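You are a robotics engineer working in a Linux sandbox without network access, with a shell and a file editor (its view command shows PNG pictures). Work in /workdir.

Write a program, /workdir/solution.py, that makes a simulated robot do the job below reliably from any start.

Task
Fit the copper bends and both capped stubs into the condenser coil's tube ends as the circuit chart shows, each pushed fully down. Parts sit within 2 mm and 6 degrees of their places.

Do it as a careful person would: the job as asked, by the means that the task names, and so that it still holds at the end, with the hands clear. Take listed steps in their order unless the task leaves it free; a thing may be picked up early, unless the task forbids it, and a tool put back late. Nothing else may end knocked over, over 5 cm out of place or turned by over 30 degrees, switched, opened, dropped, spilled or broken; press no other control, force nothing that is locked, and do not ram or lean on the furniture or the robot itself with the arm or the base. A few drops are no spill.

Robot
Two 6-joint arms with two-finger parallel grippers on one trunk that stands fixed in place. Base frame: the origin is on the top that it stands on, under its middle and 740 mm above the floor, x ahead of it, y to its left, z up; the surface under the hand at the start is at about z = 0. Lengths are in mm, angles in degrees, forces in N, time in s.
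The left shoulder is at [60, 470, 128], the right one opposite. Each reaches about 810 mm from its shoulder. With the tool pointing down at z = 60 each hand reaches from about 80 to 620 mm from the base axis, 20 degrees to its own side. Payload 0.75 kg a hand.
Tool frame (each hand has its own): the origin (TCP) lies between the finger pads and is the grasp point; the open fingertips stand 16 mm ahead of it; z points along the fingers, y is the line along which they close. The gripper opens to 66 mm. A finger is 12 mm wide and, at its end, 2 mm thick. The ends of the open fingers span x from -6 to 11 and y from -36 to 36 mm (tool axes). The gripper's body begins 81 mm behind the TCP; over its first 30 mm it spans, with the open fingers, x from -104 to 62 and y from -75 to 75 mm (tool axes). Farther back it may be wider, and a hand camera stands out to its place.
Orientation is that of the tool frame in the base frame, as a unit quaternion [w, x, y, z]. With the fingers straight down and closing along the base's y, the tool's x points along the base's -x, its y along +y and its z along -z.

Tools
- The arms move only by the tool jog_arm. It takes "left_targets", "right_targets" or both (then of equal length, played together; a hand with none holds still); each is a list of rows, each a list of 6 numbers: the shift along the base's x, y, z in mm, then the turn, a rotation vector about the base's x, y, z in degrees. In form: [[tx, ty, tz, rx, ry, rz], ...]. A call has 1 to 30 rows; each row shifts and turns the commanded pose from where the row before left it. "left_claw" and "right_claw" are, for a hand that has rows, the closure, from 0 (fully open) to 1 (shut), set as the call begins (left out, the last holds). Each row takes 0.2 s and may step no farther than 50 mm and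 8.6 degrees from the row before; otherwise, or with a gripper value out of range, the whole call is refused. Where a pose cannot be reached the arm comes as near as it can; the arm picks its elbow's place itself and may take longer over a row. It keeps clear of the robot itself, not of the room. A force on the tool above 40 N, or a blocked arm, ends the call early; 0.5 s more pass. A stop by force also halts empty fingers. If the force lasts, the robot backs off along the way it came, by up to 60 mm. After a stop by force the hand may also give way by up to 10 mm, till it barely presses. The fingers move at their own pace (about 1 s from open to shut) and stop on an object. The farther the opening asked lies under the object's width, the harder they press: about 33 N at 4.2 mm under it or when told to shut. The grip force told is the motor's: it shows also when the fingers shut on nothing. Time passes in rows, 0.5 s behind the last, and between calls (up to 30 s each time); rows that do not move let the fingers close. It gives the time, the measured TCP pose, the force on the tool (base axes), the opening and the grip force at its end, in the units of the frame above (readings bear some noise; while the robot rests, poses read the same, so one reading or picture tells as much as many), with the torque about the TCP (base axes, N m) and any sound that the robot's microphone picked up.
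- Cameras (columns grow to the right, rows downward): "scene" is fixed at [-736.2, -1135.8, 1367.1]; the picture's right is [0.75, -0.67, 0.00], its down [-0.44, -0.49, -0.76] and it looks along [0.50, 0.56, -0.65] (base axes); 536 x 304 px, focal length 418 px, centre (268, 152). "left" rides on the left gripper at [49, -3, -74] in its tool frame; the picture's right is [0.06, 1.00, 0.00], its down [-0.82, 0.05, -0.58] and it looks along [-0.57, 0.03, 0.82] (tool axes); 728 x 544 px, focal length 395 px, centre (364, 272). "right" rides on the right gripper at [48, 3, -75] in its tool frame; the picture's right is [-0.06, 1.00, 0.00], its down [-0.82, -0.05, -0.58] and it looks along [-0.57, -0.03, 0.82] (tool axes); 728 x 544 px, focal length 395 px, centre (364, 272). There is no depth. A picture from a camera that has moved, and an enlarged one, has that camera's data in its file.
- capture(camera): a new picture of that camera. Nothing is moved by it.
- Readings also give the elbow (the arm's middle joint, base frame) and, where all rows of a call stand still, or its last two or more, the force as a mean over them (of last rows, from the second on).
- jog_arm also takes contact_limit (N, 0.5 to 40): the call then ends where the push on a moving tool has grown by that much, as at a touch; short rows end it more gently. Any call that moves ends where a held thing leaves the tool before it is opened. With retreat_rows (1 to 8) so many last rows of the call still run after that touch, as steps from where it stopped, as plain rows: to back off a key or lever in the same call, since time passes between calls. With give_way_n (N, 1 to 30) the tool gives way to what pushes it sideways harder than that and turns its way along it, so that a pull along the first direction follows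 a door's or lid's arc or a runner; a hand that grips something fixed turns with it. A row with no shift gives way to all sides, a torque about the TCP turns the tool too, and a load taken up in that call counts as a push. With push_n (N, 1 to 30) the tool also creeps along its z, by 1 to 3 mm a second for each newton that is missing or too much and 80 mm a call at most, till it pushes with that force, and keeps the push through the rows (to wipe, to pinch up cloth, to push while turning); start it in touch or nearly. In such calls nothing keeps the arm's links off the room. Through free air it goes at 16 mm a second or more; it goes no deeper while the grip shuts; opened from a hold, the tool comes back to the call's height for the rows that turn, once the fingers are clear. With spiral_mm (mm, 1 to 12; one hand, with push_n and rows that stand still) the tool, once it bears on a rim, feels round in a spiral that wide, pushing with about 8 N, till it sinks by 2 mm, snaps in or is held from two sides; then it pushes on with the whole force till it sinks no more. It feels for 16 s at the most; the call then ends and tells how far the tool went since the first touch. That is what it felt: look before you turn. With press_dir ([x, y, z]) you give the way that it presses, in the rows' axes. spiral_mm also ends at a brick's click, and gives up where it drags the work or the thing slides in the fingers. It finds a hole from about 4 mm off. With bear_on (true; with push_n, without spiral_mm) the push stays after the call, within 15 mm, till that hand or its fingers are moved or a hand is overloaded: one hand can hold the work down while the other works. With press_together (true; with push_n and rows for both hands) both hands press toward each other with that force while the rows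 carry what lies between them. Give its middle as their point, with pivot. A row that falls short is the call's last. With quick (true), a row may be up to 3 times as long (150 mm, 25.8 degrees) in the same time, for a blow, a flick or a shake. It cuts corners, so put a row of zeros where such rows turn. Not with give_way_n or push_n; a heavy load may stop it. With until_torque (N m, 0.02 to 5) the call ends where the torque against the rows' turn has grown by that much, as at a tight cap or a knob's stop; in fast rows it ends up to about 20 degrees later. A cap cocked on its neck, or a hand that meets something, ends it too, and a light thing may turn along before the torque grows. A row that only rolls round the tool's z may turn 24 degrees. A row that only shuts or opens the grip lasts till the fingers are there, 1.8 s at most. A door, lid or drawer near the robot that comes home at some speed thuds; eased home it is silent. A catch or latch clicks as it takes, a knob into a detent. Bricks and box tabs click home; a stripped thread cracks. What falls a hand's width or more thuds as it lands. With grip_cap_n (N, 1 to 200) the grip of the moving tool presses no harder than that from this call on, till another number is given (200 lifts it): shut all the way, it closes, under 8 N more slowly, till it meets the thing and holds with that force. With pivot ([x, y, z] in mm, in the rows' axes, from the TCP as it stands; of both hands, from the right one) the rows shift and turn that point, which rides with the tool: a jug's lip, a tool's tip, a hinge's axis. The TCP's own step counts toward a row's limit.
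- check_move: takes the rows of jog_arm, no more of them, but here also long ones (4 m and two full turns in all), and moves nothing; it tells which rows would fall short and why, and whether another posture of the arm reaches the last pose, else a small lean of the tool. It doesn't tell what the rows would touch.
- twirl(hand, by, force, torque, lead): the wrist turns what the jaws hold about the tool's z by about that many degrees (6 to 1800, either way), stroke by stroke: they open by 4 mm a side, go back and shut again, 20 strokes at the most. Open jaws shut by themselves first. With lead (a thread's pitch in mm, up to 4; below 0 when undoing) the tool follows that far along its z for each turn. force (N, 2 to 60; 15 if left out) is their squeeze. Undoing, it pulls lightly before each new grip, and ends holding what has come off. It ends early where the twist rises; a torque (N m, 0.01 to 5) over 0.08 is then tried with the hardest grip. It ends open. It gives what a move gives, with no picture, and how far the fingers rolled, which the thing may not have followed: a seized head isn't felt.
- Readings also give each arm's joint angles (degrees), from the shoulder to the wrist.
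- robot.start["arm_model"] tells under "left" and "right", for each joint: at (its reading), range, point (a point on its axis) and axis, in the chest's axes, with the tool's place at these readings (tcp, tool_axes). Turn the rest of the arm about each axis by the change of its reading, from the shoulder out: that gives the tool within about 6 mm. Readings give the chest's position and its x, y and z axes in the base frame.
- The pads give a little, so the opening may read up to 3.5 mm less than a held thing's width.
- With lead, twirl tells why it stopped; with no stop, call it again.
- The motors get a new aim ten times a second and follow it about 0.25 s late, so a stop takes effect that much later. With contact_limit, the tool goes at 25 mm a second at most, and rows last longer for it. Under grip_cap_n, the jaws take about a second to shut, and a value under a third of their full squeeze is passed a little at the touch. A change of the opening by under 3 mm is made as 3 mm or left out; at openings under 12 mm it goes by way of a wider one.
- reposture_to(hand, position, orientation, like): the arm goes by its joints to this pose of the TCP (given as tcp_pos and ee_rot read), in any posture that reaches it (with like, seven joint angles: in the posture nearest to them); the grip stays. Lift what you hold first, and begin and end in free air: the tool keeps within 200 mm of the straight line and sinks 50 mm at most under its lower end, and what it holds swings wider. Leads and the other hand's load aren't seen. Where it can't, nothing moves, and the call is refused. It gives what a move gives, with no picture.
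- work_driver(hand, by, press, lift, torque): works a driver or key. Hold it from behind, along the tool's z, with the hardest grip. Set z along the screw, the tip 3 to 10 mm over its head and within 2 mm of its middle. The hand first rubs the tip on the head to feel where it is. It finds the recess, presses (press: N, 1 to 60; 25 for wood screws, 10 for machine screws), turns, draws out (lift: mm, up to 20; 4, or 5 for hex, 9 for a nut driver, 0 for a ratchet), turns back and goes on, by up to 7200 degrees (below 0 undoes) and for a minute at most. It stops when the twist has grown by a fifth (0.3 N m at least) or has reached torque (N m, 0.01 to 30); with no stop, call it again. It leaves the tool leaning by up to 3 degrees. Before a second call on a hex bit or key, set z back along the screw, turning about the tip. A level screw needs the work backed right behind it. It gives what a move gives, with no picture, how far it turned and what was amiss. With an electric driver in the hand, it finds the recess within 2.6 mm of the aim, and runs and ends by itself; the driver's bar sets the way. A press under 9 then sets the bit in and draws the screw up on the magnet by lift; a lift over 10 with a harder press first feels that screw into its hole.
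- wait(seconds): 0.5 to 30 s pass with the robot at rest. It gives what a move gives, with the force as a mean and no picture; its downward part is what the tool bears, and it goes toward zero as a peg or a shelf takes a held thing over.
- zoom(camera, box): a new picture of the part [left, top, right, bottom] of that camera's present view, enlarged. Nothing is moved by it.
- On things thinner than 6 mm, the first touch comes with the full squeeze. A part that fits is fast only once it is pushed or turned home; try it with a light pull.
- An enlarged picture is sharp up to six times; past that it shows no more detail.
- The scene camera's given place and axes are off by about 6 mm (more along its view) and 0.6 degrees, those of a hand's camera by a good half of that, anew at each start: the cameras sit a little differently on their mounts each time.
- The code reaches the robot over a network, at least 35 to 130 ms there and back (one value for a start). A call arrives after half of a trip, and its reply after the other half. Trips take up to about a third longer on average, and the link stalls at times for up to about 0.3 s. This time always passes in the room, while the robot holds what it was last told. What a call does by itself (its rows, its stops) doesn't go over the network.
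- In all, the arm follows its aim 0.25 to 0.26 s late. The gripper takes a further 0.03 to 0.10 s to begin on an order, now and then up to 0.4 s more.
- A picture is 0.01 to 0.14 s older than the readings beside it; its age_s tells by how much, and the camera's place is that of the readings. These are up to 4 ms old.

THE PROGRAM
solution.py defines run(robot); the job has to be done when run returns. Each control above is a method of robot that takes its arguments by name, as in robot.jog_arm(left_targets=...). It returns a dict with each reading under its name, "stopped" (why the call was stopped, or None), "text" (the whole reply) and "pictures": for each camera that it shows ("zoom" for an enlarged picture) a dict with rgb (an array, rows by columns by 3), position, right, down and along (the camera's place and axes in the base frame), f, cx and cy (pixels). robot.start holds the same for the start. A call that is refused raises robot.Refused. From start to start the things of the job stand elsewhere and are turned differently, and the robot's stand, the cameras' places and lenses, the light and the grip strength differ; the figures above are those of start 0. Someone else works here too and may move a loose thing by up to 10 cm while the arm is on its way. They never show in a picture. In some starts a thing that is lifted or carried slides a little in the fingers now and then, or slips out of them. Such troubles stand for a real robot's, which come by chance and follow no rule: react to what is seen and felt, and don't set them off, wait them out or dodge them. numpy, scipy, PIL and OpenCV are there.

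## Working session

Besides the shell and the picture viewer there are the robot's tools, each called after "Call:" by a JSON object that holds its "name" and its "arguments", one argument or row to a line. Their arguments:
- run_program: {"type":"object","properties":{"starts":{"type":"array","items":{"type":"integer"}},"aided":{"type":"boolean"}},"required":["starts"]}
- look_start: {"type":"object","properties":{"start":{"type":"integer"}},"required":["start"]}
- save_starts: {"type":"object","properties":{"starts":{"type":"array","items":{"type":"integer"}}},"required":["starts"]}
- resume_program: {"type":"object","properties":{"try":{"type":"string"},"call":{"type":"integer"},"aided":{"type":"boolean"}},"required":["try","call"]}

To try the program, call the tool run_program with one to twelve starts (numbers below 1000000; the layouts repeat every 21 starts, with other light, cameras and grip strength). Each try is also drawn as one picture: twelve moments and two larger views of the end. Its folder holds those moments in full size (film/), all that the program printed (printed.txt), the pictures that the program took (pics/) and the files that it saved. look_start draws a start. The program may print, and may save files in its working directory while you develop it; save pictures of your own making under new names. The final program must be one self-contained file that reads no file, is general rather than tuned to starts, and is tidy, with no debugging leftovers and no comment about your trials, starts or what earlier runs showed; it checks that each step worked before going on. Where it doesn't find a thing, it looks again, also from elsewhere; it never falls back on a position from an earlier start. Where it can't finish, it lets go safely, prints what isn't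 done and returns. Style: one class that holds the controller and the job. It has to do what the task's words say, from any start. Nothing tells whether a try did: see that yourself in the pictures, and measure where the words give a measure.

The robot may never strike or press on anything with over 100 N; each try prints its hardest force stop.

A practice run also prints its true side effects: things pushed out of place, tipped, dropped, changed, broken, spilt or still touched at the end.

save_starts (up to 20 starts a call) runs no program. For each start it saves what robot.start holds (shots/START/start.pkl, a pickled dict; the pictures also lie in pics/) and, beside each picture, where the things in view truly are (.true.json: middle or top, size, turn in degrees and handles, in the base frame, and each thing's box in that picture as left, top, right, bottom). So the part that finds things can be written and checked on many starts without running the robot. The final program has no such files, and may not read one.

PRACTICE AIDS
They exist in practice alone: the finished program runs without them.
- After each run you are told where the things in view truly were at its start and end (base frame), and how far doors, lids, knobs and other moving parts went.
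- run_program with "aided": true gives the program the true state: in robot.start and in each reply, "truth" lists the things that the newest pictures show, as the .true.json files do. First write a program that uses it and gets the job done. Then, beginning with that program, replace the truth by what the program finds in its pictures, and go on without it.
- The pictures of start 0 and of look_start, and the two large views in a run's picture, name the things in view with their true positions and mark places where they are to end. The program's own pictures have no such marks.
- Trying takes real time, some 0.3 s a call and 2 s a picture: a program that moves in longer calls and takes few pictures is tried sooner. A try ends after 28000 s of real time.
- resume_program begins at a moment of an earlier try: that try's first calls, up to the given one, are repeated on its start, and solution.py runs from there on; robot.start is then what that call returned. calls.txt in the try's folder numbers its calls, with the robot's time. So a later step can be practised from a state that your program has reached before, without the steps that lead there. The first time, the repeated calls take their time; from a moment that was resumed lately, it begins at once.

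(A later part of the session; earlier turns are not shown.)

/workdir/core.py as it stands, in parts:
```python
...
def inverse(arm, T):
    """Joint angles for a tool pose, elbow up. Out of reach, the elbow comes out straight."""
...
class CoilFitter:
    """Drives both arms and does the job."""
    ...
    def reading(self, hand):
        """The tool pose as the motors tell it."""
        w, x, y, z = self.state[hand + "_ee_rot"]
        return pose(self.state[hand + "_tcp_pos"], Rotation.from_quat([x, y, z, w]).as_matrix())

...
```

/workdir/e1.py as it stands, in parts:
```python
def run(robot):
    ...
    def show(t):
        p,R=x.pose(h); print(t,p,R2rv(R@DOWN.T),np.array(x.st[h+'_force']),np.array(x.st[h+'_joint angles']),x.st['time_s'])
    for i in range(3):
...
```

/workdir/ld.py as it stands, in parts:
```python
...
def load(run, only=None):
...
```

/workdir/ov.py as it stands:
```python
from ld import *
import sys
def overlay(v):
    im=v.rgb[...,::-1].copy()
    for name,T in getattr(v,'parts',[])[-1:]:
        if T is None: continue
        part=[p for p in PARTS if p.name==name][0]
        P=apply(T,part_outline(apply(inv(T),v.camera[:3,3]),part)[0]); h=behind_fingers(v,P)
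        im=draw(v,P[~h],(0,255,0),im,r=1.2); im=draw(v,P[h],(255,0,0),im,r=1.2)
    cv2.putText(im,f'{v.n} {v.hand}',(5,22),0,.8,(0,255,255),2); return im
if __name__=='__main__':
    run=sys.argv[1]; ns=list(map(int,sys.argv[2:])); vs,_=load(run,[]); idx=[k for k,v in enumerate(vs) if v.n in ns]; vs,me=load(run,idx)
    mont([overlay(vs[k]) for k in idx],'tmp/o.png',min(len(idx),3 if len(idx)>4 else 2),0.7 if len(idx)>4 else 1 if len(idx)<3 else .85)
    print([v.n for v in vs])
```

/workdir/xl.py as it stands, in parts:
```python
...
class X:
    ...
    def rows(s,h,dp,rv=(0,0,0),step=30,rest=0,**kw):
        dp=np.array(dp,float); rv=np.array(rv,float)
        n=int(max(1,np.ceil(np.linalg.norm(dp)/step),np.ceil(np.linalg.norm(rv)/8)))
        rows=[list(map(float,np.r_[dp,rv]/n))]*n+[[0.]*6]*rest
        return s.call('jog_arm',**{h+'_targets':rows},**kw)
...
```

```bash
cd /workdir; ls runs src; cat runs/010_start7/log.txt | cut -c1-230; echo; cat runs/010_start1/log.txt | cut -c1-260 | head -30
```

```text
runs:
002_start1
004_start4
005_start13
005_start17
006_start4
007_start0
007_start4
007_start7
008_start1
009_start7
010_start1
010_start7

src:
00_head.py
10_geometry.py
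20_vision.py
25_parts.py
30_room.py
40_core.py
45_bearings.py
50_find.py
60_plan.py
70_handle.py
80_job.py
27 60s bearings True 10 [283.8, -50.0, 137.0] [1.2, -0.4, 0.2, -3.3, -0.7, -3.9, 0.1, 0.3, 0.1, -0.1, -0.1, -0.1] [-1.0, -0.4, 0.3, 2.8, -1.4, -0.7, 1.1, 0.1, -0.0, 0.2, -0.3, -0.0]
33 72s survey missing 0 red s[121.6, -310.6, 41.0]y0t0 cross[168.8, -303.4, 49.4]y90t15 short[220.2, -30.3, 20.5]y20t0 short[213.7, -82.5, 6.4]y132t90 short[212.8, 62.6, 20.5]y30t0 short[149.1, 113.1, 34.7]y-105t15 short[97.7, -8.
38 84s inspect True short[84.6, 271.5, 21.9]y17t0 [(91, 0.74), (90, 0.73), (89, 0.72)] TRUE[81.0, 275.0, 22.0]y-163t0
38 84s plan (10, 1) 0.3 left g0.0 w13 direct=True 0s
47 97s pick True 41 short[84.3, 272.5, 21.8]y17t0 [(81, 0.85)] w 11.4 [-1.0, -1.7, 1.7, 0.5, -0.3, -0.1]
50 107s  hold True [-1.8, 0.5, 0.3, 0.1, -3.2, -0.2] [(41, 0.49), (29, 0.36), (25, 0.34), (23, 0.3), (31, 0.35), (28, 0.44), (31, 0.41), (25, 0.4), (35, 0.37), None] short[281.7, 99.3, 179.3]y-150t5 TRUE[279.0, 100.0, 178.0]y30t4
56 114s  press 10 {} from [283.6, 102.0, 143.6] to [283.4, 100.0, 126.0] F [-1.6, -3.6, 15.6] w 11.4
59 118s insert True (10, 1)
60 118s PROUD 0.1620412676679492 [(58, 0.75)] TRUE[280.0, 103.0, 147.0]y30t0
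64 124s inspect True short[24.7, 166.5, 21.1]y46t0 [(87, 0.9), (87, 0.9), (87, 0.9)] TRUE[21.0, 168.0, 22.0]y46t0
64 124s plan (11, 12) 0.8 left g0.0 w13 direct=True 0s
75 140s pick True 67 short[24.6, 165.9, 21.8]y46t0 [(83, 0.86)] w 11.3 [1.0, 0.4, -0.4, -0.2, 0.2, -0.7]
77 144s  hold True [-0.7, 1.7, -1.1, -1.7, -2.0, -0.4] [(44, 0.54), (38, 0.43), (41, 0.53), (41, 0.51), (27, 0.28), (33, 0.59), (28, 0.37), (32, 0.48), (23, 0.23), (10, 0.2)] short[302.5, 49.8, 179.0]y91t2 TRUE[299.0, 51.0, 178.0]
84 153s  press 10 {} from [300.2, 53.0, 143.4] to [301.2, 52.8, 126.0] F [2.3, -3.0, 13.7] w 11.2
87 156s insert True (11, 12)
88 156s PROUD 0.8671739812332931 [(56, 0.73)] TRUE[296.0, 55.0, 147.0]y90t0
92 163s inspect True short[148.3, 116.6, 31.2]y73t0 [(89, 0.85), (56, 0.62), (60, 0.58)] TRUE[146.0, 118.0, 32.0]y72t0
92 163s plan (2, 3) 0.9 left g0.0 w13 direct=True 0s
102 178s pick True 95 short[149.7, 116.4, 32.0]y73t0 [(89, 0.83)] w 11.4 [-0.6, -0.8, 0.2, 0.1, -0.2, -0.2]
104 182s  hold True [-1.8, 0.3, -0.4, 0.5, -1.5, -0.2] [(41, 0.48), (41, 0.45), (23, 0.32), (44, 0.53), (30, 0.33), (24, 0.41), (28, 0.35), (28, 0.41), (19, 0.19), (10, 0.24)] short[270.6, 30.4, 183.0]y90t1 TRUE[266.0, 32.0, 182.0
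109 188s  press 10 {} from [267.1, 35.4, 141.8] to [268.0, 33.6, 134.4] F [1.8, -1.6, 13.0] w 11.4
111 190s  hold True [-2.1, 0.4, -0.4, 0.5, -3.3, -0.3] [(46, 0.56), (37, 0.44), (32, 0.44), (46, 0.57), (32, 0.37), (23, 0.37), (30, 0.32), (37, 0.57), (22, 0.24), (13, 0.29)] short[267.5, 34.7, 184.2]y91t2 TRUE[263.0, 36.0, 183.0
113 STOP stopped in row 10 (left hand): it sank and bears again, or is held from two sides; the commanded pose is now the measured one
113 206s  press 10 {'spiral_mm': 4} from [266.6, 35.7, 143.7] to [268.9, 31.3, 118.9] F [-3.1, 4.8, -3.0] w 8.5
116 210s insert True (2, 3)
117 210s PROUD 0.173639995317773 [(55, 0.71)] TRUE[263.0, 36.0, 147.0]y90t0
121 215s inspect True short[214.6, 63.0, 21.2]y27t0 [(66, 0.69), (66, 0.69), (67, 0.71)] TRUE[210.0, 64.0, 22.0]y-153t0
121 215s plan (13, 4) 0.9 right g0.6 w13 direct=True 0s
133 239s pick True 125 short[216.7, 63.9, 22.1]y27t1 [(75, 0.69)] w 11.2 [0.1, -1.3, 0.0, 0.5, 0.0, 0.2]
135 244s  hold True [0.5, -1.4, -0.5, 1.9, -1.4, -0.5] [(42, 0.47), (43, 0.5), (43, 0.49), (33, 0.41), (42, 0.47), (20, 0.26), (44, 0.5), (29, 0.39), (22, 0.24), (16, 0.25)] short[283.6, -8.7, 195.3]y30t2 TRUE[278.0, -8.0, 195.0]y
141 252s  press 10 {} from [283.4, -11.6, 143.9] to [284.2, -10.2, 133.7] F [-0.5, 2.2, 11.3] w 11.2
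143 253s  hold True [0.5, -2.1, -1.2, 3.4, -1.5, -0.3] [(55, 0.59), (45, 0.52), (51, 0.55), (33, 0.4), (38, 0.47), (29, 0.33), (31, 0.39), (33, 0.48), (19, 0.22), (22, 0.37)] short[281.9, -12.1, 180.4]y29t1 TRUE[279.0, -11.0, 181.
148 STOP stopped in row 10 (right hand): it sank and bears again, or is held from two sides; the commanded pose is now the measured one
148 264s  press 10 {'spiral_mm': 4} from [283.0, -12.1, 142.6] to [287.5, -7.6, 128.1] F [-1.0, -5.3, -3.5] w 9.3
150 265s  hold True [6.1, -3.8, -5.1, 6.6, 12.1, -1.0] [(37, 0.54), (43, 0.59), (29, 0.46), (22, 0.28), (45, 0.6), (15, 0.23), (33, 0.42), (21, 0.32), (29, 0.39), (14, 0.35)] short[286.7, -9.0, 183.8]y28t13 TRUE[282.0, -9.0, 187.0
153 STOP stopped in row 10 (right hand): it sank and bears again, or is held from two sides; the commanded pose is now the measured one
153 283s  press 10 {'spiral_mm': 4} from [283.2, -12.3, 143.5] to [287.2, -9.1, 118.6] F [1.2, 4.5, 3.4] w 8.3
156 287s insert True (13, 4)
157 287s PROUD 0.5984692569514143 [(44, 0.66)] TRUE[280.0, -12.0, 147.0]y-150t0
161 292s inspect True short[95.0, -4.9, 21.8]y102t0 [(85, 0.7), (58, 0.59), (85, 0.7)] TRUE[90.0, -4.0, 22.0]y-78t0
161 292s plan (5, 15) 0.3 right g0.0 w13 direct=True 0s
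169 304s pick True 164 short[94.2, -5.1, 22.9]y102t0 [(75, 0.79)] w 11.3 [0.8, -0.3, -1.6, -0.2, 0.2, 0.0]
171 312s  hold True [1.0, -1.1, -1.6, 1.7, -1.8, 0.0] [(50, 0.53), (46, 0.48), (49, 0.54), (51, 0.56), (39, 0.44), (30, 0.43), (35, 0.41), (35, 0.47), (22, 0.22), (20, 0.34)] short[282.5, -63.2, 190.5]y-30t6 TRUE[279.0, -64.0, 190
177 320s  press 10 {} from [282.9, -68.8, 144.3] to [284.0, -66.7, 125.4] F [-0.2, 1.2, 15.7] w 11.3
180 323s insert True (5, 15)
181 323s PROUD 0.27265174974467815 [(52, 0.69)] TRUE[280.0, -69.0, 147.0]y150t0
185 328s inspect True short[218.9, -31.4, 22.3]y19t0 [(73, 0.74), (73, 0.74), (73, 0.74)] TRUE[215.0, -31.0, 22.0]y-161t0
185 328s plan (16, 17) 1.3 right g0.6 w13 direct=True 0s
193 341s pick True 188 short[218.9, -31.0, 22.4]y19t1 [(84, 0.78)] w 11.1 [1.0, -0.2, -1.9, -0.3, 0.3, -0.1]
195 348s  hold True [0.4, -0.3, -1.8, 0.3, -1.1, -0.2] [(52, 0.55), (47, 0.47), (50, 0.54), (37, 0.44), (27, 0.31), (37, 0.42), (22, 0.27), (28, 0.36), (22, 0.27), (22, 0.34)] short[300.0, -131.9, 189.3]y89t3 TRUE[296.0, -132.0, 1
198 353s  press 10 {} from [300.1, -135.1, 143.1] to [301.4, -135.7, 125.1] F [-3.1, -4.8, 13.2] w 11.1
201 357s insert True (16, 17)
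202 357s PROUD 0.05857224804387607 [(51, 0.76)] TRUE[296.0, -136.0, 147.0]y-90t0
206 362s inspect True short[32.6, -96.2, 21.5]y84t0 [(102, 0.86), (59, 0.6), (102, 0.86)] TRUE[29.0, -96.0, 22.0]y-96t0
206 362s plan (7, 8) 0.8 right g0.0 w13 direct=True 0s
213 373s pick True 209 short[33.0, -96.0, 21.8]y84t0 [(86, 0.85)] w 10.8 [-0.7, -1.5, -1.3, 0.3, 0.0, 0.1]
215 377s  hold True [-0.6, -1.8, -2.8, 2.7, -2.1, 0.8] [(44, 0.55), (43, 0.56), (26, 0.39), (38, 0.51), (27, 0.32), (31, 0.53), (24, 0.28), (29, 0.43), (16, 0.17), (8, 0.18)] short[265.2, -151.1, 189.0]y88t2 TRUE[261.0, -151.0, 18
221 385s  press 10 {} from [267.1, -154.6, 142.1] to [271.2, -151.0, 136.3] F [2.6, 2.5, 12.8] w 10.8
223 387s  hold True [-0.7, -0.8, -3.2, 1.0, -3.5, 0.8] [(56, 0.64), (53, 0.59), (55, 0.64), (57, 0.68), (26, 0.28), (39, 0.66), (32, 0.37), (40, 0.62), (20, 0.2), (27, 0.57)] short[269.7, -154.1, 188.0]y90t2 TRUE[265.0, -153.0, 18
228 STOP stopped in row 10 (right hand): it sank and bears again, or is held from two sides; the commanded pose is now the measured one
228 395s  press 10 {'spiral_mm': 4} from [267.5, -153.7, 143.6] to [268.9, -153.8, 122.9] F [-0.4, -1.5, -0.1] w 9.1
231 399s insert True (7, 8)
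232 399s PROUD 0.05242911318991212 [(57, 0.71)] TRUE[264.0, -155.0, 147.0]y-90t0
236 405s inspect True short[215.1, -81.3, 6.7]y132t91 [(126, 0.87), (123, 0.85), (126, 0.88), (121, 0.83)] TRUE[211.0, -82.0, 6.0]y132t91
236 405s plan (18, 9) 23.4 right g2.5 w51 direct=False 3s
250 433s pick True 240 short[215.0, -81.4, 6.4]y132t91 [(121, 0.82)] w 49.5 [-2.0, -3.8, -0.9, 0.4, 0.0, -0.4]
251 433s  hold True [-0.4, -0.1, -2.0, -1.4, -0.9, -2.5] [(108, 0.6), (93, 0.51), (106, 0.62), (96, 0.54), (80, 0.44), (6, 0.05), (77, 0.43), (11, 0.08), (60, 0.39), None] short[217.9, -83.7, 44.0]y133t92 TRUE[213.0, -84.0, 43.0]y
251 433s put_down short[215.0, -81.4, 6.4]y132t91
254 439s survey missing 0 red s[121.6, -310.6, 41.0]y0t0 cross[168.4, -303.2, 49.4]y90t15 blue [119.0, 208.6, 41.0]y0t0 short[210.3, -83.5, 6.4]y96t90
258 443s inspect True short[211.4, -83.3, 6.6]y96t92 [(138, 0.79), (134, 0.77), (134, 0.77), (134, 0.77)] TRUE[208.0, -83.0, 6.0]y96t91
258 443s plan (18, 9) 23.0 right g2.5 w51 direct=False 3s
269 460s pick True 261 short[211.7, -83.2, 6.4]y96t92 [(134, 0.69)] w 49.6 [-0.5, 4.6, -1.1, -0.2, -0.4, -0.1]
270 460s  hold True [1.3, 0.6, -0.1, 5.6, 0.9, 1.0] [(8, 0.05), (5, 0.03), (8, 0.05), (73, 0.47), None, (8, 0.05), None, (19, 0.11), None, None] short[217.1, -82.9, 39.3]y97t91 TRUE[212.0, -83.0, 39.0]y94t91
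270 460s put_down short[211.7, -83.2, 6.4]y96t92
273 465s survey missing 0 red s[121.6, -310.6, 41.0]y0t0 cross[168.4, -303.2, 49.4]y90t15 blue [119.4, 209.1, 41.0]y0t0 short[201.5, -91.0, 6.4]y108t90
277 469s inspect True short[202.0, -89.7, 10.3]y103t101 [(143, 0.75), (144, 0.76), (143, 0.75), (143, 0.76)] TRUE[198.0, -90.0, 10.0]y102t100
277 469s plan (18, 9) 23.0 right g2.5 w51 direct=False 4s
287 488s pick True 280 short[201.9, -90.5, 10.3]y102t101 [(118, 0.61)] w 49.5 [-1.2, 0.3, -0.1, -0.2, -0.0, -0.4]
288 488s  hold True [0.5, -0.1, -1.7, -0.6, -0.3, -0.4] [(135, 0.85), (135, 0.85), (133, 0.84), (134, 0.84), (129, 0.81), (120, 0.73), (131, 0.83), (131, 0.81), (63, 0.44), (30, 0.24)] short[202.5, -91.6, 42.8]y102t101 TRUE[198.0,
288 488s put_down short[201.9, -90.5, 10.3]y102t101
291 494s survey missing 0 red s[121.6, -310.6, 41.0]y0t0 cross[168.4, -303.2, 49.4]y90t15 blue [118.6, 210.8, 41.0]y0t0 short[200.3, -87.2, 6.4]y120t90
295 497s inspect True short[201.7, -86.9, 5.5]y116t90 [(144, 0.78), (143, 0.78), (146, 0.79), (143, 0.78)] TRUE[198.0, -87.0, 6.0]y116t91
295 497s plan (18, 9) 27.6 right g4.5 w13 direct=False 3s
302 511s pick True 298 short[202.1, -87.0, 6.4]y117t92 [(102, 0.59)] w 12.0 [-0.6, 0.0, -0.4, -0.5, -0.4, -0.2]
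303 511s  hold True [3.0, -0.2, -2.0, -2.6, -2.4, -3.1] [(73, 0.71), (71, 0.7), (73, 0.7), (74, 0.73), (69, 0.7), (70, 0.62), (68, 0.71), (75, 0.71), (25, 0.25), None] short[203.1, -87.5, 41.1]y119t95 TRUE[198.0, -88.0, 40.0]y119t
303 511s put_down short[202.1, -87.0, 6.4]y117t92
309 524s survey missing 0 red s[120.6, -308.9, 41.0]y0t0 cross[168.4, -303.2, 49.4]y90t15 blue [118.6, 210.8, 41.0]y0t0 short[186.6, -93.8, 34.7]y-30t15
313 528s inspect True short[194.4, -73.6, 7.0]y142t90 [(121, 0.83), (124, 0.86), (123, 0.85), (33, 0.26)] TRUE[190.0, -74.0, 6.0]y142t91
313 528s plan (18, 9) 25.6 right g4.5 w13 direct=False 3s
322 548s pick True 316 short[194.6, -73.7, 6.7]y142t91 [(127, 0.75)] w 13.0 [-0.1, -0.3, 0.8, -0.4, -0.5, 0.1]
323 548s  hold True [0.8, -1.1, -0.4, -0.4, -3.1, 0.6] [(72, 0.67), (68, 0.65), (73, 0.69), (72, 0.68), (67, 0.65), (69, 0.62), (66, 0.65), (72, 0.67), (49, 0.48), (20, 0.17)] short[193.9, -74.9, 42.4]y141t94 TRUE[189.0, -75.0, 42
326 558s  hold True [0.7, -1.1, 0.1, -1.1, -1.4, 0.4] [(93, 0.88), (96, 0.91)] short[32.5, -115.5, 51.2]y-60t86 TRUE[28.0, -115.0, 50.0]y-60t84
328 562s  press 3 {} from [50.4, -106.5, 15.2] to [50.3, -106.4, 8.0] F [0.6, 1.3, 8.6] w 13.0
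331 566s put_down short[31.6, -116.1, 7.0]y-60t90
335 569s inspect True short[31.5, -117.0, 7.0]y-61t92 [(152, 0.92), (149, 0.9), (150, 0.91), (76, 0.49)] TRUE[27.0, -117.0, 6.0]y-62t91
335 569s plan (18, 9) 9.1 right g2.5 w51 direct=False 3s
347 595s pick True 339 short[31.6, -117.2, 6.5]y-62t92 [(138, 0.84)] w 49.4 [-0.4, -0.8, -0.1, 0.1, -0.2, -0.2]
348 595s  hold True [0.2, -0.1, -0.5, -0.1, -0.8, 0.1] [(130, 0.81), (125, 0.77), (130, 0.81), (129, 0.81), (103, 0.62), (99, 0.66), (115, 0.7), (129, 0.81), (35, 0.28), (55, 0.38)] short[31.6, -116.9, 46.3]y-62t91 TRUE[26.0, -117
351 605s  hold True [0.2, -0.1, -0.5, -0.3, -1.3, 0.0] [(128, 0.79), (129, 0.8), (126, 0.79), (47, 0.31), (117, 0.72), (110, 0.73), (45, 0.25), (41, 0.26), (25, 0.18), (74, 0.5)] short[31.4, -116.1, 61.6]y89t1 TRUE[27.0, -115.0, 6
355 611s  press 3 {} from [31.9, -117.6, 4.1] to [30.2, -115.8, 3.2] F [2.5, -5.0, 2.4] w 49.4
358 615s put_down short[31.6, -116.1, 21.5]y90t0
362 620s inspect True short[30.6, -114.8, 21.7]y89t0 [(86, 0.84), (64, 0.71), (86, 0.84)] TRUE[25.0, -114.0, 22.0]y89t0
362 620s plan (18, 9) 0.6 right g0.0 w13 direct=True 0s
371 636s pick True 365 short[30.2, -113.4, 21.8]y89t1 [(83, 0.87)] w 11.2 [-0.0, -0.2, -0.9, -0.1, 0.0, 0.0]
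373 640s  hold True [0.7, -0.5, -1.6, 0.5, -0.3, -0.4] [(52, 0.55), (47, 0.5), (50, 0.56), (51, 0.61), (36, 0.43), (27, 0.39), (31, 0.39), (31, 0.51), (21, 0.22), (16, 0.29)] short[283.5, -198.9, 188.4]y30t1 TRUE[280.0, -199.0, 18
378 647s  press 10 {} from [283.4, -202.3, 143.1] to [285.2, -199.2, 123.8] F [-0.6, -0.4, 11.2] w 9.6
381 651s insert True (18, 9)
382 651s PROUD 0.11538594638109917 [(62, 0.78)] TRUE[280.0, -202.0, 147.0]y30t0
386 655s inspect True cross[169.8, -306.2, 40.9]y-90t2 [(110, 0.72), (116, 0.76), (115, 0.65)] TRUE[164.0, -308.0, 43.0]y-90t0
386 655s plan (14, 6) 0.7 right g0.0 w13 direct=True 0s
394 667s pick True 389 cross[168.6, -305.9, 42.3]y-90t1 [(115, 0.85)] w 10.9 [0.5, 0.5, 0.1, -0.5, 0.1, 0.3]
396 673s  hold True [2.1, 0.1, -1.5, -0.3, 1.2, 0.1] [(64, 0.54), (44, 0.43), (53, 0.5), (54, 0.52), (32, 0.32), (25, 0.26), (41, 0.38), (50, 0.49), (14, 0.16), (15, 0.13)] cross[286.0, -69.4, 189.6]y-120t3 TRUE[282.0, -69.0, 189.
402 680s  press 10 {} from [283.4, -69.3, 143.5] to [284.4, -67.1, 125.8] F [2.4, 3.1, 12.0] w 10.9
405 684s insert True (14, 6)
406 684s PROUD 0.2678456919540805 [(75, 0.68)] TRUE[280.0, -69.0, 147.0]y150t0 TRUE[280.0, -69.0, 158.0]y-120t0
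411 693s inspect True blue [119.1, 207.4, 40.4]y-0t1 [(57, 0.55)] TRUE[116.0, 210.0, 42.0]y-90t0
411 693s plan (0,) 0.2 left g0.0 w16 direct=True 0s
418 704s pick True 414 blue [117.7, 208.5, 41.2]y-0t1 [(84, 0.71)] w 14.1 [0.4, -0.4, -2.3, -0.1, 0.5, 0.0]
421 716s  hold True [2.4, 1.0, -3.6, -0.2, 3.6, 0.3] [(67, 0.64), (57, 0.52), (47, 0.52), (64, 0.62), (39, 0.34), (17, 0.27), (34, 0.3), (40, 0.5), (29, 0.27), None] blue [265.3, 125.3, 192.7]y-120t5 TRUE[263.0, 125.0, 193.0]y150t
422 716s  coil False None [(29, 1.0)]
425 721s  press 10 {} from [266.3, 131.4, 142.6] to [265.9, 131.0, 124.8] F [1.2, -4.7, 14.8] w 14.1
428 724s insert True (0,)
429 724s PROUD -1.2285133825814147 [(89, 0.84)] TRUE[263.0, 131.0, 157.0]y150t0
434 734s inspect True red s[120.4, -307.4, 40.0]y0t2 [(91, 0.87)] TRUE[116.0, -310.0, 42.0]y-90t0
434 734s plan (19,) 0.2 right g0.0 w16 direct=True 0s
442 747s pick True 437 red s[118.7, -308.7, 40.7]y0t1 [(87, 0.73)] w 14.1 [-0.7, -0.5, -2.0, 0.1, 0.1, 0.1]
445 759s  hold True [1.6, -0.3, -3.2, 0.2, 1.4, 0.2] [(73, 0.71), (73, 0.68), (35, 0.38), (63, 0.61), (43, 0.38), (25, 0.36), (52, 0.46), (39, 0.46), (33, 0.32), (48, 0.52)] red s[301.2, -227.2, 193.7]y90t2 TRUE[298.0, -227.0, 193
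446 759s  coil False None [(33, 1.0)]
452 767s  press 10 {} from [300.2, -230.2, 143.2] to [301.1, -228.7, 124.9] F [-2.0, -0.6, 15.6] w 14.1
455 771s insert True (19,)
456 771s PROUD -1.0397761618277528 [(95, 0.91)] TRUE[297.0, -231.0, 157.0]y0t0
457 775s END []

27 61s bearings True 10 [272.9, 1.7, 137.0] [1.2, -1.1, 1.1, -2.5, 0.9, -1.0, 0.9, 0.4, 0.0, 0.2, -0.1, -0.1] [-1.3, -0.9, 0.7, 3.9, 1.2, -1.4, 0.4, -0.2, -0.2, 0.1, -0.3, 0.0]
37 84s survey missing 0 blue [108.3, 261.0, 41.0]y0t0 short[202.9, -93.0, 24.7]y150t15 short[205.6, -31.8, 20.5]y120t0 short[131.4, 72.1, 34.7]y-105t15 short[42.7, 242.5, 20.5]y50t0 red s[104.0, -257.5, 41.0]y0t0 cross[155.3, -257.1, 42.0]y90t0 short[-7.6, -30
41 89s inspect True short[119.6, 346.7, 5.3]y118t91 [(101, 0.66), (94, 0.59), (102, 0.67), (99, 0.61)] TRUE[127.0, 345.0, 6.0]y-62t91
41 89s plan (10, 1) 24.7 left g4.0 w13 direct=False 2s
Traceback (most recent call last):
  File "solution.py", line 1364, in run
    try: me.main()
         ~~~~~~~^^
  File "solution.py", line 1406, in main
    def main(self): self.do_job(); self.note('END',[s.ends for s in self.slots if not s.filled])
                    ~~~~~~~~~~~^^
  File "solution.py", line 1333, in do_job
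    self.fill(slot)
    ~~~~~~~~~^^^^^^
  File "solution.py", line 1315, in fill
    held = way and self.pick(item, way.hand, way.grasp)
                   ~~~~~~~~~^^^^^^^^^^^^^^^^^^^^^^^^^^^
  File "solution.py", line 1386, in pick
    r=super().pick(item,hand,grasp); self.mark(item.part,item.pose); self.note('pick',bool(r),self.views[-1].n,show(item.part,item.pose),getattr(self.views[-1],'fits',None),'w',self.state[hand+'_width'],r and r1(gap(r.pose,inv(grasp.tool)))); return r
  File "solution.py", line 1238, in pick
    self.reach(hand, T, tip, 1.2, 5)
    ~~~~~~~~~~^^^^^^^^^^^^^^^^^^^^^^
  File "solution.py", line 1189, in reach
    return not self.jog(hand, self.straight(hand, T, step), rest=1) and self.settle(hand, T, point, within)
                                                                        ~~~~~~~~~~~^^^^^^^^^^^^^^^^^^^^^^^^
  File "solution.py", line 804, in settle
    self.jog(hand, [self.joints_for(hand, T)], rest=1)
    ~~~~~~~~^^^^^^^^^^^^^^^^^^^^^^^^^^^^^^^^^^^^^^^^^^
  File "solution.py", line 686, in jog
    stopped = self.call("jog_arm", **{hand + "_targets": np.round(rows[at:at + 30], 4).tolist()},
```

View /workdir/runs/010_start7/film.png

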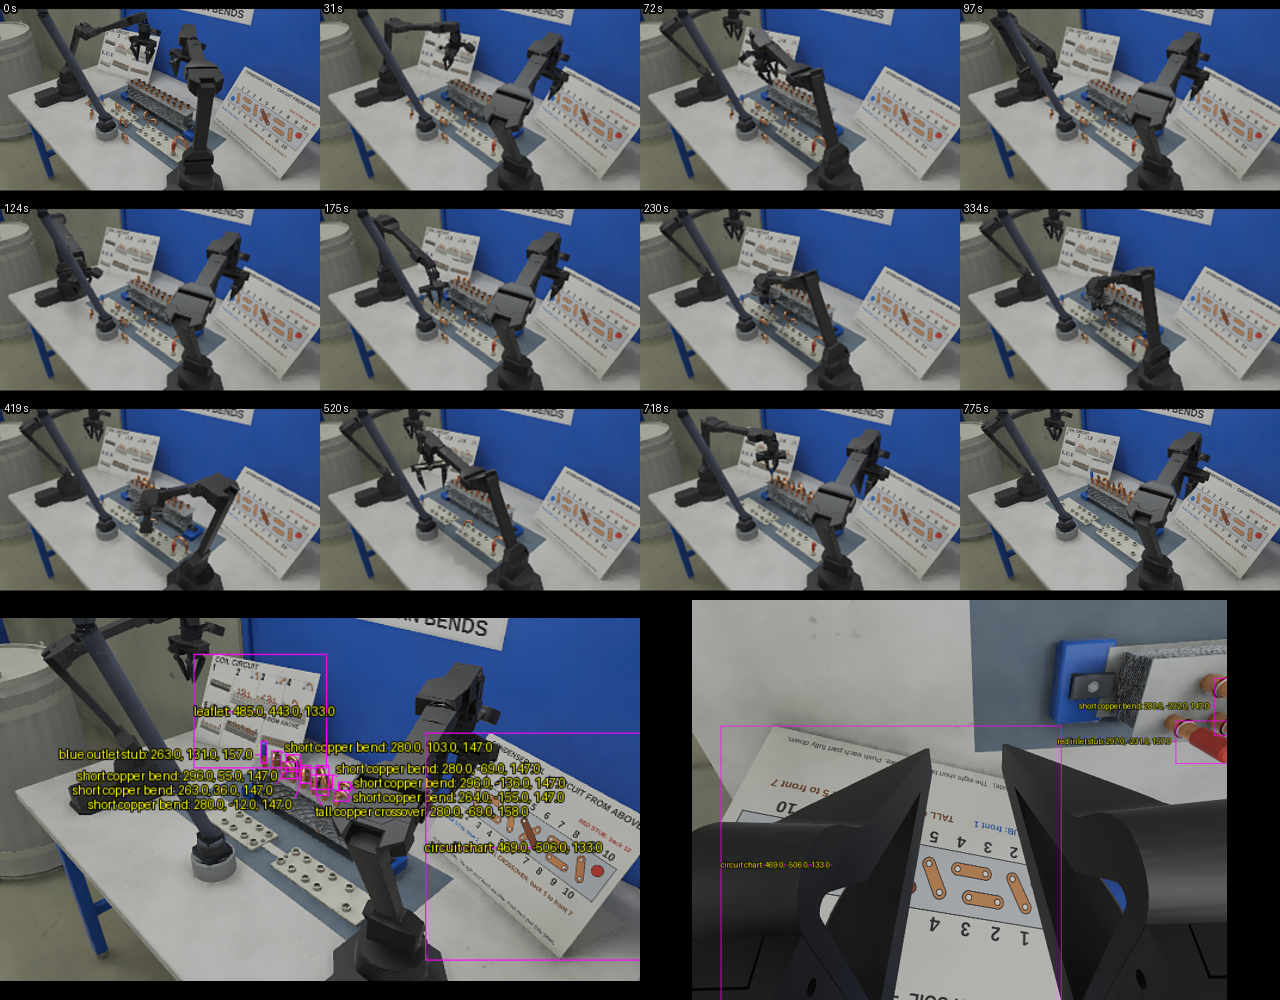

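```bash
cd /workdir && python3 ov.py 010_start7 50 77 104 135 171 215 396 421 445 >/dev/null; cat > cl.py <<'E'
from ld import *
import sys
run=sys.argv[1]; a,b=map(int,sys.argv[2:4]); vs,me=load(run,[])
for k in range(a,min(b+1,len(me.calls)+1)):
    name,kw,r=me.calls[k-1]
    if name!='jog_arm': print(k,name,kw); continue
    h='left' if 'left_targets' in kw else 'right'; rows=np.array(kw[h+'_targets'])
    print(k,h,len(rows),rows.sum(0).round(1),{x:y for x,y in kw.items() if 'targets' not in x},'->',r[h+'_tcp_pos'],r[h+'_joint angles'],'F',r[h+'_force'],'w',r[h+'_width'],r['stopped'] or '', r['text'].split('chest axes')[-1].split('\n',1)[-1][:150].replace('\n',' '))
E
python3 cl.py 010_start1 41 52; tail -5 runs/010_start1/calls.txt | cut -c1-200
```

```text
41 zoom {'camera': 'left', 'box': [260, 59, 496, 234]}
42 left 1 [0. 0. 0. 0. 0. 0.] {'left_claw': 0.6515151515151515} -> [116.4, 320.9, 127.2] [72.6, -37.8, 0.0, 142.3, -2.8, 73.9, 130.3] F [0.5, -6.1, 2.7] w 22.5  : [[1.0, 0.0, 0.0], [0.0, 1.0, 0.0], [0.0, 0.0, 1.0]]
43 left 17 [ 17.4  36.5 -70.9   5.5   2.7 -82.3] {} -> [136.7, 355.2, 72.7] [57.8, -35.5, 0.0, 152.1, -1.1, 64.6, 33.3] F [0.1, -0.9, 4.5] w 22.5  : [[1.0, 0.0, 0.0], [0.0, 1.0, 0.0], [0.0, 0.0, 1.0]]
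44 zoom {'camera': 'left', 'box': [131, 0, 484, 263]}
45 left 6 [ -2.    2.  -35.6  -1.4  -0.7  -1.3] {} -> [136.7, 355.3, 72.0] [57.7, -35.3, 0.0, 152.2, -1.1, 64.5, 33.3] F [-0.7, -0.6, 4.3] w 22.5  : [[1.0, 0.0, 0.0], [0.0, 1.0, 0.0], [0.0, 0.0, 1.0]]
46 left 2 [ -2.    1.9 -34.9  -1.5  -0.8  -0.8] {} -> [136.7, 355.3, 72.0] [57.7, -35.3, 0.0, 152.2, -1.1, 64.5, 33.3] F [-0.3, -0.5, 4.8] w 22.5  : [[1.0, 0.0, 0.0], [0.0, 1.0, 0.0], [0.0, 0.0, 1.0]]
47 left 2 [ -2.    1.9 -34.9  -1.5  -0.8  -0.8] {} -> [136.7, 355.4, 71.9] [57.7, -35.3, 0.0, 152.2, -1.1, 64.5, 33.2] F [-0.5, -0.3, 4.3] w 22.5  : [[1.0, 0.0, 0.0], [0.0, 1.0, 0.0], [0.0, 0.0, 1.0]]
48 left 2 [ -2.    1.8 -34.8  -1.5  -0.8  -0.8] {} -> [136.7, 355.4, 71.8] [57.7, -35.3, 0.0, 152.3, -1.1, 64.5, 33.2] F [0.3, 0.5, 3.9] w 22.5  : [[1.0, 0.0, 0.0], [0.0, 1.0, 0.0], [0.0, 0.0, 1.0]]
49 left 2 [ -2.    1.8 -34.7  -1.5  -0.8  -0.8] {} -> [136.7, 355.4, 71.8] [57.7, -35.3, 0.0, 152.3, -1.1, 64.5, 33.2] F [0.0, 0.2, 5.0] w 22.5  : [[1.0, 0.0, 0.0], [0.0, 1.0, 0.0], [0.0, 0.0, 1.0]]
50 left 12 [ -2.9   1.4 -53.   -1.6  -0.6  -1. ] {} -> [136.7, 355.4, 71.7] [57.7, -35.3, 0.0, 152.3, -1.1, 64.5, 33.2] F [-0.4, -0.8, 3.6] w 22.5  : [[1.0, 0.0, 0.0], [0.0, 1.0, 0.0], [0.0, 0.0, 1.0]]
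46 100.3 s jog_arm
47 101.1 s jog_arm
48 102.0 s jog_arm
49 102.9 s jog_arm
50 103.8 s jog_arm
```

View /workdir/tmp/o.png

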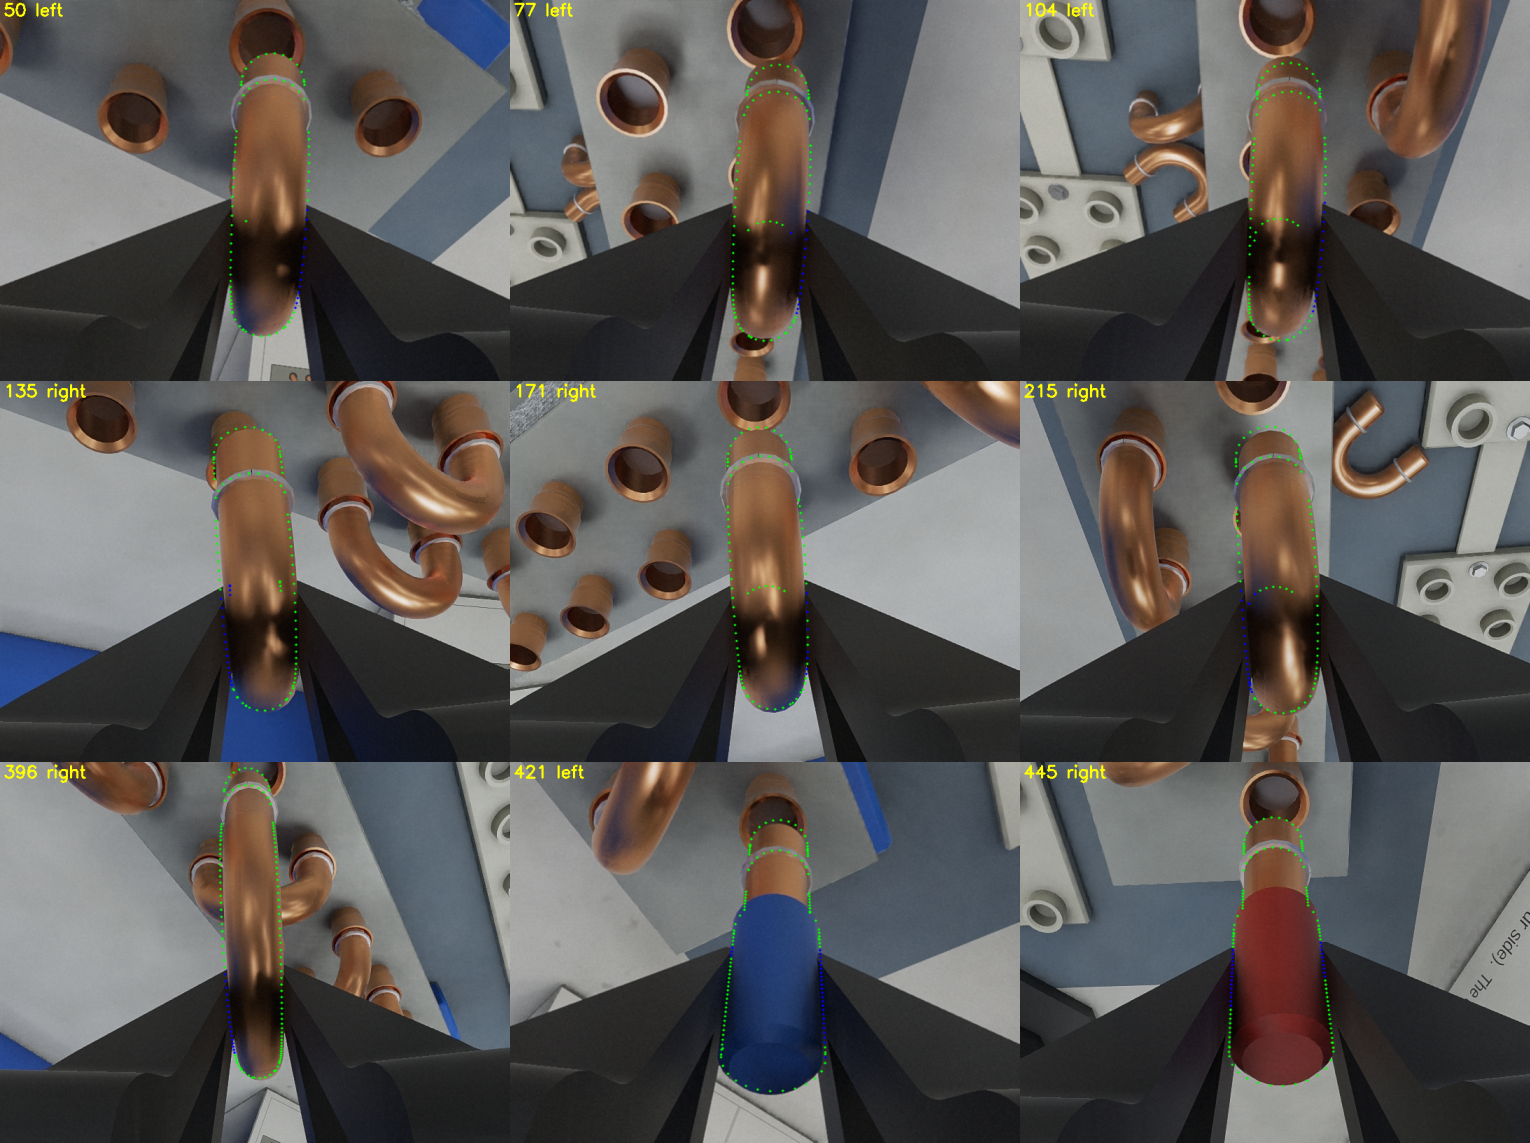

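```bash
cd /workdir && python3 - <<'E'
from ld import *
vs,me=load('010_start1',[])
print(me.calls[44][2]['text'][:200],'....',me.calls[44][2]['text'][-600:]); print([k for k in me.calls[44][2]])
print(me.arm['left'].limits, me.state['arm_model']['left']['range'], me.state['arm_model']['left']['at'])
print(inverse(me.arm['left'],CoilFitter.reading(me,'left')), me.arm['left'])
E
python3 cl.py 010_start7 105 113; python3 cl.py 010_start7 136 142;  python3 cl.py 010_start7 216 222; python3 cl.py 010_start7 238 251
```

```text
time_s: 99.4
left_tcp_pos: [136.7, 355.3, 72.0]
left_ee_rot: [-0.002, 0.216, 0.976, 0.015]
left_force: [-0.7, -0.6, 4.3]
left_torque: [0.26, 0.18, 0.0]
left_width: 22.5
left_finger_force: 0.0
left_joi .... .2, 407.1]
left hand out of reach, approached as far as the arm can: row 1 (row 1: the arm would meet the robot's body; short by 6.0 mm and 1.0 degrees)
right_tcp_pos: [264.1, -425.4, 302.0]
right_ee_rot: [0.004, 0.015, 0.999, -0.035]
right_force: [-2.4, 0.3, -2.1]
right_torque: [0.0, -0.08, -0.03]
right_width: 65.9
right_finger_force: 0.0
right_joint angles: [16.2, -26.2, 0.0, 101.2, -4.2, 105.7, 16.7]
right_elbow: [-16.1, -491.9, 423.9]
left joints allow a turn about the tool's z of: [80.0, 0.0]
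chest position: [0.1, 0.1, 128.0]
chest axes: [[1.0, 0.0, 0.0], [0.0, 1.0, 0.0], [0.0, 0.0, 1.0]]
['stopped', 'text', 'time_s', 'left_tcp_pos', 'left_ee_rot', 'left_force', 'left_torque', 'left_width', 'left_finger_force', 'left_joint angles', 'left_elbow', 'left hand out of reach, approached as far as the arm can', 'right_tcp_pos', 'right_ee_rot', 'right_force', 'right_torque', 'right_width', 'right_finger_force', 'right_joint angles', 'right_elbow', "left joints allow a turn about the tool's z of", 'chest position', 'chest axes']
[[-175.    175.  ]
 [ -92.79   81.21]
 [  -9.21  166.79]
 [-175.    175.  ]
 [-105.    126.  ]
 [-175.    175.  ]] [[-175.0, 175.0], [-104.0, 70.0], [0.0, 0.0], [2.0, 178.0], [-175.0, 175.0], [-105.0, 126.0], [-175.0, 175.0]] [62.2, 33.99, 0.0, 30.5, 0.0, 116.5, 61.92]
[-57.78 -24.07 141.01   1.16  64.45 -33.33] namespace(shoulder=array([ 60.1, 470.1, 128. ]), upper=np.float64(305.85239904241394), fore=np.float64(300.0076332362229), hand=np.float64(199.72816526469168), limits=array([[-175.  ,  175.  ],
       [ -92.79,   81.21],
       [  -9.21,  166.79],
       [-175.  ,  175.  ],
       [-105.  ,  126.  ],
       [-175.  ,  175.  ]]))
105 capture {'camera': 'left'}
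106 left 4 [ -4.2   3.5 -18.1   0.9  -0.7  -0.6] {} -> [267.9, 37.8, 181.1] [63.4, 16.6, 0.0, 77.4, 2.2, 75.2, -32.6] F [3.2, -6.1, 2.9] w 11.4  : [[1.0, 0.0, 0.0], [0.0, 1.0, 0.0], [0.0, 0.0, 1.0]]
107 left 2 [-2.   4.  -0.9  0.5  0.4  0.4] {} -> [266.4, 41.3, 176.3] [63.5, 16.6, 0.0, 78.3, 1.9, 75.3, -32.4] F [5.3, -9.7, 1.5] w 11.4  : [[1.0, 0.0, 0.0], [0.0, 1.0, 0.0], [0.0, 0.0, 1.0]]
108 left 2 [ 1.  -2.   7.6 -1.1 -0.2 -0.2] {} -> [266.0, 40.9, 179.2] [63.5, 16.6, 0.0, 77.7, 2.0, 75.9, -32.4] F [-0.8, 2.4, -5.2] w 11.4  : [[1.0, 0.0, 0.0], [0.0, 1.0, 0.0], [0.0, 0.0, 1.0]]
109 left 10 [0. 0. 0. 0. 0. 0.] {'push_n': 10, 'press_dir': [0, 0, -1]} -> [266.1, 40.4, 171.5] [63.5, 15.5, 0.0, 81.0, 2.1, 71.6, -32.4] F [1.8, -1.6, 13.0] w 11.4  : [[1.0, 0.0, 0.0001], [0.0, 1.0, 0.0], [-0.0001, 0.0, 1.0]]
110 left 5 [ 1.1  0.2 46.2 -0.6 -0.5  0.6] {} -> [266.4, 40.2, 200.0] [63.6, 15.8, 0.0, 75.1, 1.8, 78.2, -31.5] F [-0.8, 2.2, -5.1] w 11.4  : [[1.0, 0.0, 0.0], [0.0, 1.0, 0.0], [0.0, 0.0, 1.0]]
111 zoom {'camera': 'left', 'box': [166, 40, 557, 331]}
112 left 4 [ -1.5   0.6 -31.6   3.6   0.9  -1.1] {} -> [265.6, 40.8, 181.3] [63.9, 17.2, 0.0, 76.3, 1.3, 77.6, -32.1] F [0.1, -0.1, 2.2] w 11.4  : [[1.0, 0.0, 0.0], [0.0, 1.0, 0.0], [0.0, 0.0, 1.0]]
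113 left 10 [0. 0. 0. 0. 0. 0.] {'push_n': 10, 'press_dir': [0, 0, -1], 'spiral_mm': 4} -> [267.3, 36.9, 156.3] [63.7, 18.0, 0.0, 80.0, 1.7, 72.3, -32.8] F [-3.1, 4.8, -3.0] w 8.5 stopped in row 10 (left hand): it sank and bears again, or is held from two sides; the commanded pose is now the measured one stopped in row 10 (left hand): it sank and bears again, or is held from two sides; the commanded pose is now the measured one
136 capture {'camera': 'right'}
137 right 5 [  1.3  -3.  -35.5  -0.6   2.1   0.9] {} -> [279.6, -17.1, 178.5] [70.8, 15.6, 0.0, 82.5, -19.0, 63.3, 45.5] F [0.1, 1.7, 3.7] w 11.2  : [[1.0, 0.0, 0.0], [0.0, 1.0, 0.0], [0.0, 0.0, 1.0]]
138 right 2 [-0.4  1.  13.2  1.3 -0.8 -0.2] {} -> [280.1, -17.3, 178.6] [70.8, 15.6, 0.0, 82.5, -19.2, 63.3, 45.5] F [0.4, -0.4, -3.4] w 11.2  : [[1.0, 0.0, 0.0], [0.0, 1.0, 0.0], [0.0, 0.0, 1.0]]
139 right 2 [-1.3 -0.1  4.6  0.3 -0.3  0.1] {} -> [279.8, -17.5, 180.1] [70.8, 15.5, 0.0, 82.4, -19.2, 63.6, 45.5] F [1.9, 4.1, -2.7] w 11.2  : [[1.0, 0.0, 0.0], [0.0, 1.0, 0.0], [0.0, 0.0, 1.0]]
140 right 2 [-1.   0.1  3.1  0.2 -0.3  0.1] {} -> [278.8, -16.9, 184.1] [71.1, 15.2, 0.0, 82.4, -19.8, 63.5, 45.6] F [2.7, 7.9, -1.4] w 11.2  : [[1.0, 0.0, 0.0], [0.0, 1.0, 0.0], [0.0, 0.0, 1.0]]
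141 right 10 [0. 0. 0. 0. 0. 0.] {'push_n': 10, 'press_dir': [0, 0, -1]} -> [278.8, -16.6, 173.6] [71.2, 14.2, 0.0, 86.4, -21.1, 58.6, 47.5] F [-0.5, 2.2, 11.3] w 11.2  : [[1.0, 0.0, 0.0001], [0.0, 1.0, 0.0], [-0.0001, 0.0, 1.0]]
142 right 5 [-0.2 -0.2 46.3  0.7 -0.1 -0.2] {} -> [277.8, -17.4, 198.4] [71.2, 14.3, 0.0, 81.1, -19.4, 65.0, 45.5] F [-0.4, -0.2, -4.9] w 11.2  : [[1.0, 0.0, 0.0], [0.0, 1.0, 0.0], [0.0, 0.0, 1.0]]
216 capture {'camera': 'right'}
217 right 5 [  2.9  -2.1 -30.7  -3.    1.5   1.7] {} -> [269.0, -158.1, 177.2] [52.3, 0.2, 0.0, 100.1, 7.5, 74.4, -42.1] F [-0.3, 0.6, 3.7] w 10.8  : [[1.0, 0.0, 0.0], [0.0, 1.0, 0.0], [0.0, 0.0, 1.0]]
218 right 2 [-1.7 -3.1  2.2  0.1 -0.5 -0.4] {} -> [268.3, -161.6, 171.2] [52.4, 0.2, 0.0, 101.1, 6.9, 73.9, -41.5] F [5.3, 8.4, 1.7] w 10.8  : [[1.0, 0.0, 0.0], [0.0, 1.0, 0.0], [0.0, 0.0, 1.0]]
219 right 2 [-0.3  2.1 10.1  1.4 -0.5 -0.1] {} -> [266.7, -160.9, 177.5] [52.4, -0.6, 0.0, 100.9, 7.4, 74.2, -41.5] F [3.2, 4.1, -1.9] w 10.8  : [[1.0, 0.0, 0.0], [0.0, 1.0, 0.0], [0.0, 0.0, 1.0]]
220 right 2 [ 1.3 -0.3  1.6  0.2 -0.7  0.5] {} -> [267.4, -161.7, 178.2] [52.4, -0.7, 0.0, 100.9, 7.1, 74.2, -41.5] F [1.2, 0.2, -4.3] w 10.8  : [[1.0, 0.0, 0.0], [0.0, 1.0, 0.0], [0.0, 0.0, 1.0]]
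221 right 10 [0. 0. 0. 0. 0. 0.] {'push_n': 10, 'press_dir': [0, 0, -1]} -> [270.0, -159.1, 172.2] [52.4, -1.5, 0.0, 103.2, 7.1, 70.1, -42.0] F [2.6, 2.5, 12.8] w 10.8  : [[1.0, 0.0, 0.0001], [0.0, 1.0, -0.0001], [-0.0001, 0.0001, 1.0]]
222 right 5 [ 1.2 -0.3 45.2  0.4 -0.6 -0.5] {} -> [270.3, -160.8, 202.2] [52.4, -1.8, 0.0, 97.7, 6.5, 77.1, -40.9] F [0.5, 0.6, -5.6] w 10.8  : [[1.0, 0.0, 0.0], [0.0, 1.0, 0.0], [0.0, 0.0, 1.0]]
238 right 30 [-49.4 -46.    4.3 -40.2 -54.1 178.5] {} -> [148.2, -145.3, 122.8] [91.8, -13.5, 0.0, 134.5, -46.2, 42.9, -101.4] F [0.0, 8.3, -0.6] w 63.0  : [[1.0, 0.0, 0.0], [0.0, 1.0, 0.0], [0.0, 0.0, 1.0]]
239 right 5 [ 39.   42.2 -74.7  -0.3   0.4   0.3] {} -> [183.8, -107.2, 47.7] [84.0, 3.7, 0.0, 133.3, -64.3, 28.2, -85.8] F [-2.6, -5.7, 0.7] w 63.0  : [[1.0, 0.0, 0.0], [0.0, 1.0, 0.0], [0.0, 0.0, 1.0]]
240 zoom {'camera': 'right', 'box': [226, 40, 525, 264]}
241 right 4 [ 10.   11.2 -17.8   0.4  -0.    0.7] {} -> [194.1, -97.5, 30.7] [82.0, 7.9, 0.0, 132.1, -71.1, 25.2, -80.5] F [-1.6, -6.5, 3.1] w 63.0  : [[1.0, 0.0, 0.0], [0.0, 1.0, 0.0], [0.0, 0.0, 1.0]]
242 right 2 [-0.5 -2.6  3.8  0.5 -0.2 -0.2] {} -> [195.2, -96.0, 31.8] [81.8, 7.9, 0.0, 132.2, -72.5, 25.0, -79.2] F [0.0, 7.1, -3.0] w 63.0  : [[1.0, 0.0, 0.0], [0.0, 1.0, 0.0], [0.0, 0.0, 1.0]]
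243 right 2 [-1.9 -3.7 -1.3 -0.5  0.2 -0.1] {} -> [194.6, -98.9, 29.9] [81.9, 7.9, 0.0, 132.4, -71.5, 25.3, -79.7] F [1.4, 7.8, -4.3] w 63.0  : [[1.0, 0.0, 0.0], [0.0, 1.0, 0.0], [0.0, 0.0, 1.0]]
244 right 5 [  7.3  10.1 -17.3  -0.    0.2   0.3] {} -> [199.0, -93.1, 17.0] [81.1, 10.9, 0.0, 131.8, -77.7, 23.9, -73.7] F [-3.2, -7.4, 6.4] w 63.1  : [[1.0, 0.0, 0.0], [0.0, 1.0, 0.0], [0.0, 0.0, 1.0]]
245 right 2 [ 1.9  1.2 -0.8 -0.4 -0.1  0.2] {} -> [199.1, -91.4, 16.7] [81.0, 11.1, 0.0, 131.5, -77.6, 23.8, -74.6] F [-4.6, -9.7, 7.2] w 63.2  : [[1.0, 0.0, 0.0], [0.0, 1.0, 0.0], [0.0, 0.0, 1.0]]
246 right 2 [ 1.8 -0.5 -0.5 -0.2  0.2 -0.5] {} -> [199.6, -90.8, 16.6] [80.9, 11.2, 0.0, 131.0, -75.7, 23.7, -76.6] F [-6.2, -10.3, 8.4] w 63.2  : [[1.0, 0.0, 0.0001], [0.0, 1.0, 0.0], [-0.0001, 0.0, 1.0]]
247 right 2 [ 0.9 -3.8 -2.3 -0.1  0.  -0.2] {} -> [201.2, -89.8, 17.0] [80.7, 11.3, 0.0, 131.0, -77.1, 23.6, -74.7] F [-4.6, -1.5, 7.8] w 63.0  : [[1.0, 0.0, 0.0], [0.0, 1.0, 0.0], [0.0, 0.0, 1.0]]
248 right 2 [-0.3 -0.3  5.5  0.6 -0.4  0.1] {} -> [201.0, -90.3, 16.6] [80.7, 11.3, 0.0, 131.1, -76.8, 23.6, -75.9] F [0.2, 4.5, -1.9] w 62.7  : [[1.0, 0.0, 0.0], [0.0, 1.0, 0.0], [0.0, 0.0, 1.0]]
249 right 1 [0. 0. 0. 0. 0. 0.] {'right_claw': 1.0} -> [205.1, -93.4, 16.6] [80.1, 11.2, 0.0, 131.3, -76.6, 23.7, -75.6] F [-0.1, 2.5, -0.7] w 49.5  : [[1.0, 0.0, 0.0], [0.0, 1.0, 0.0], [0.0, 0.0, 1.0]]
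250 right 5 [ 0.9  2.8 43.   0.2 -0.  -0.3] {} -> [205.8, -94.6, 52.5] [80.0, 5.4, 0.0, 129.4, -60.0, 27.0, -93.8] F [0.5, 0.2, -7.5] w 49.5  : [[1.0, 0.0, 0.0], [0.0, 1.0, 0.0], [0.0, 0.0, 1.0]]
251 zoom {'camera': 'right', 'box': [196, 88, 524, 333]}
```

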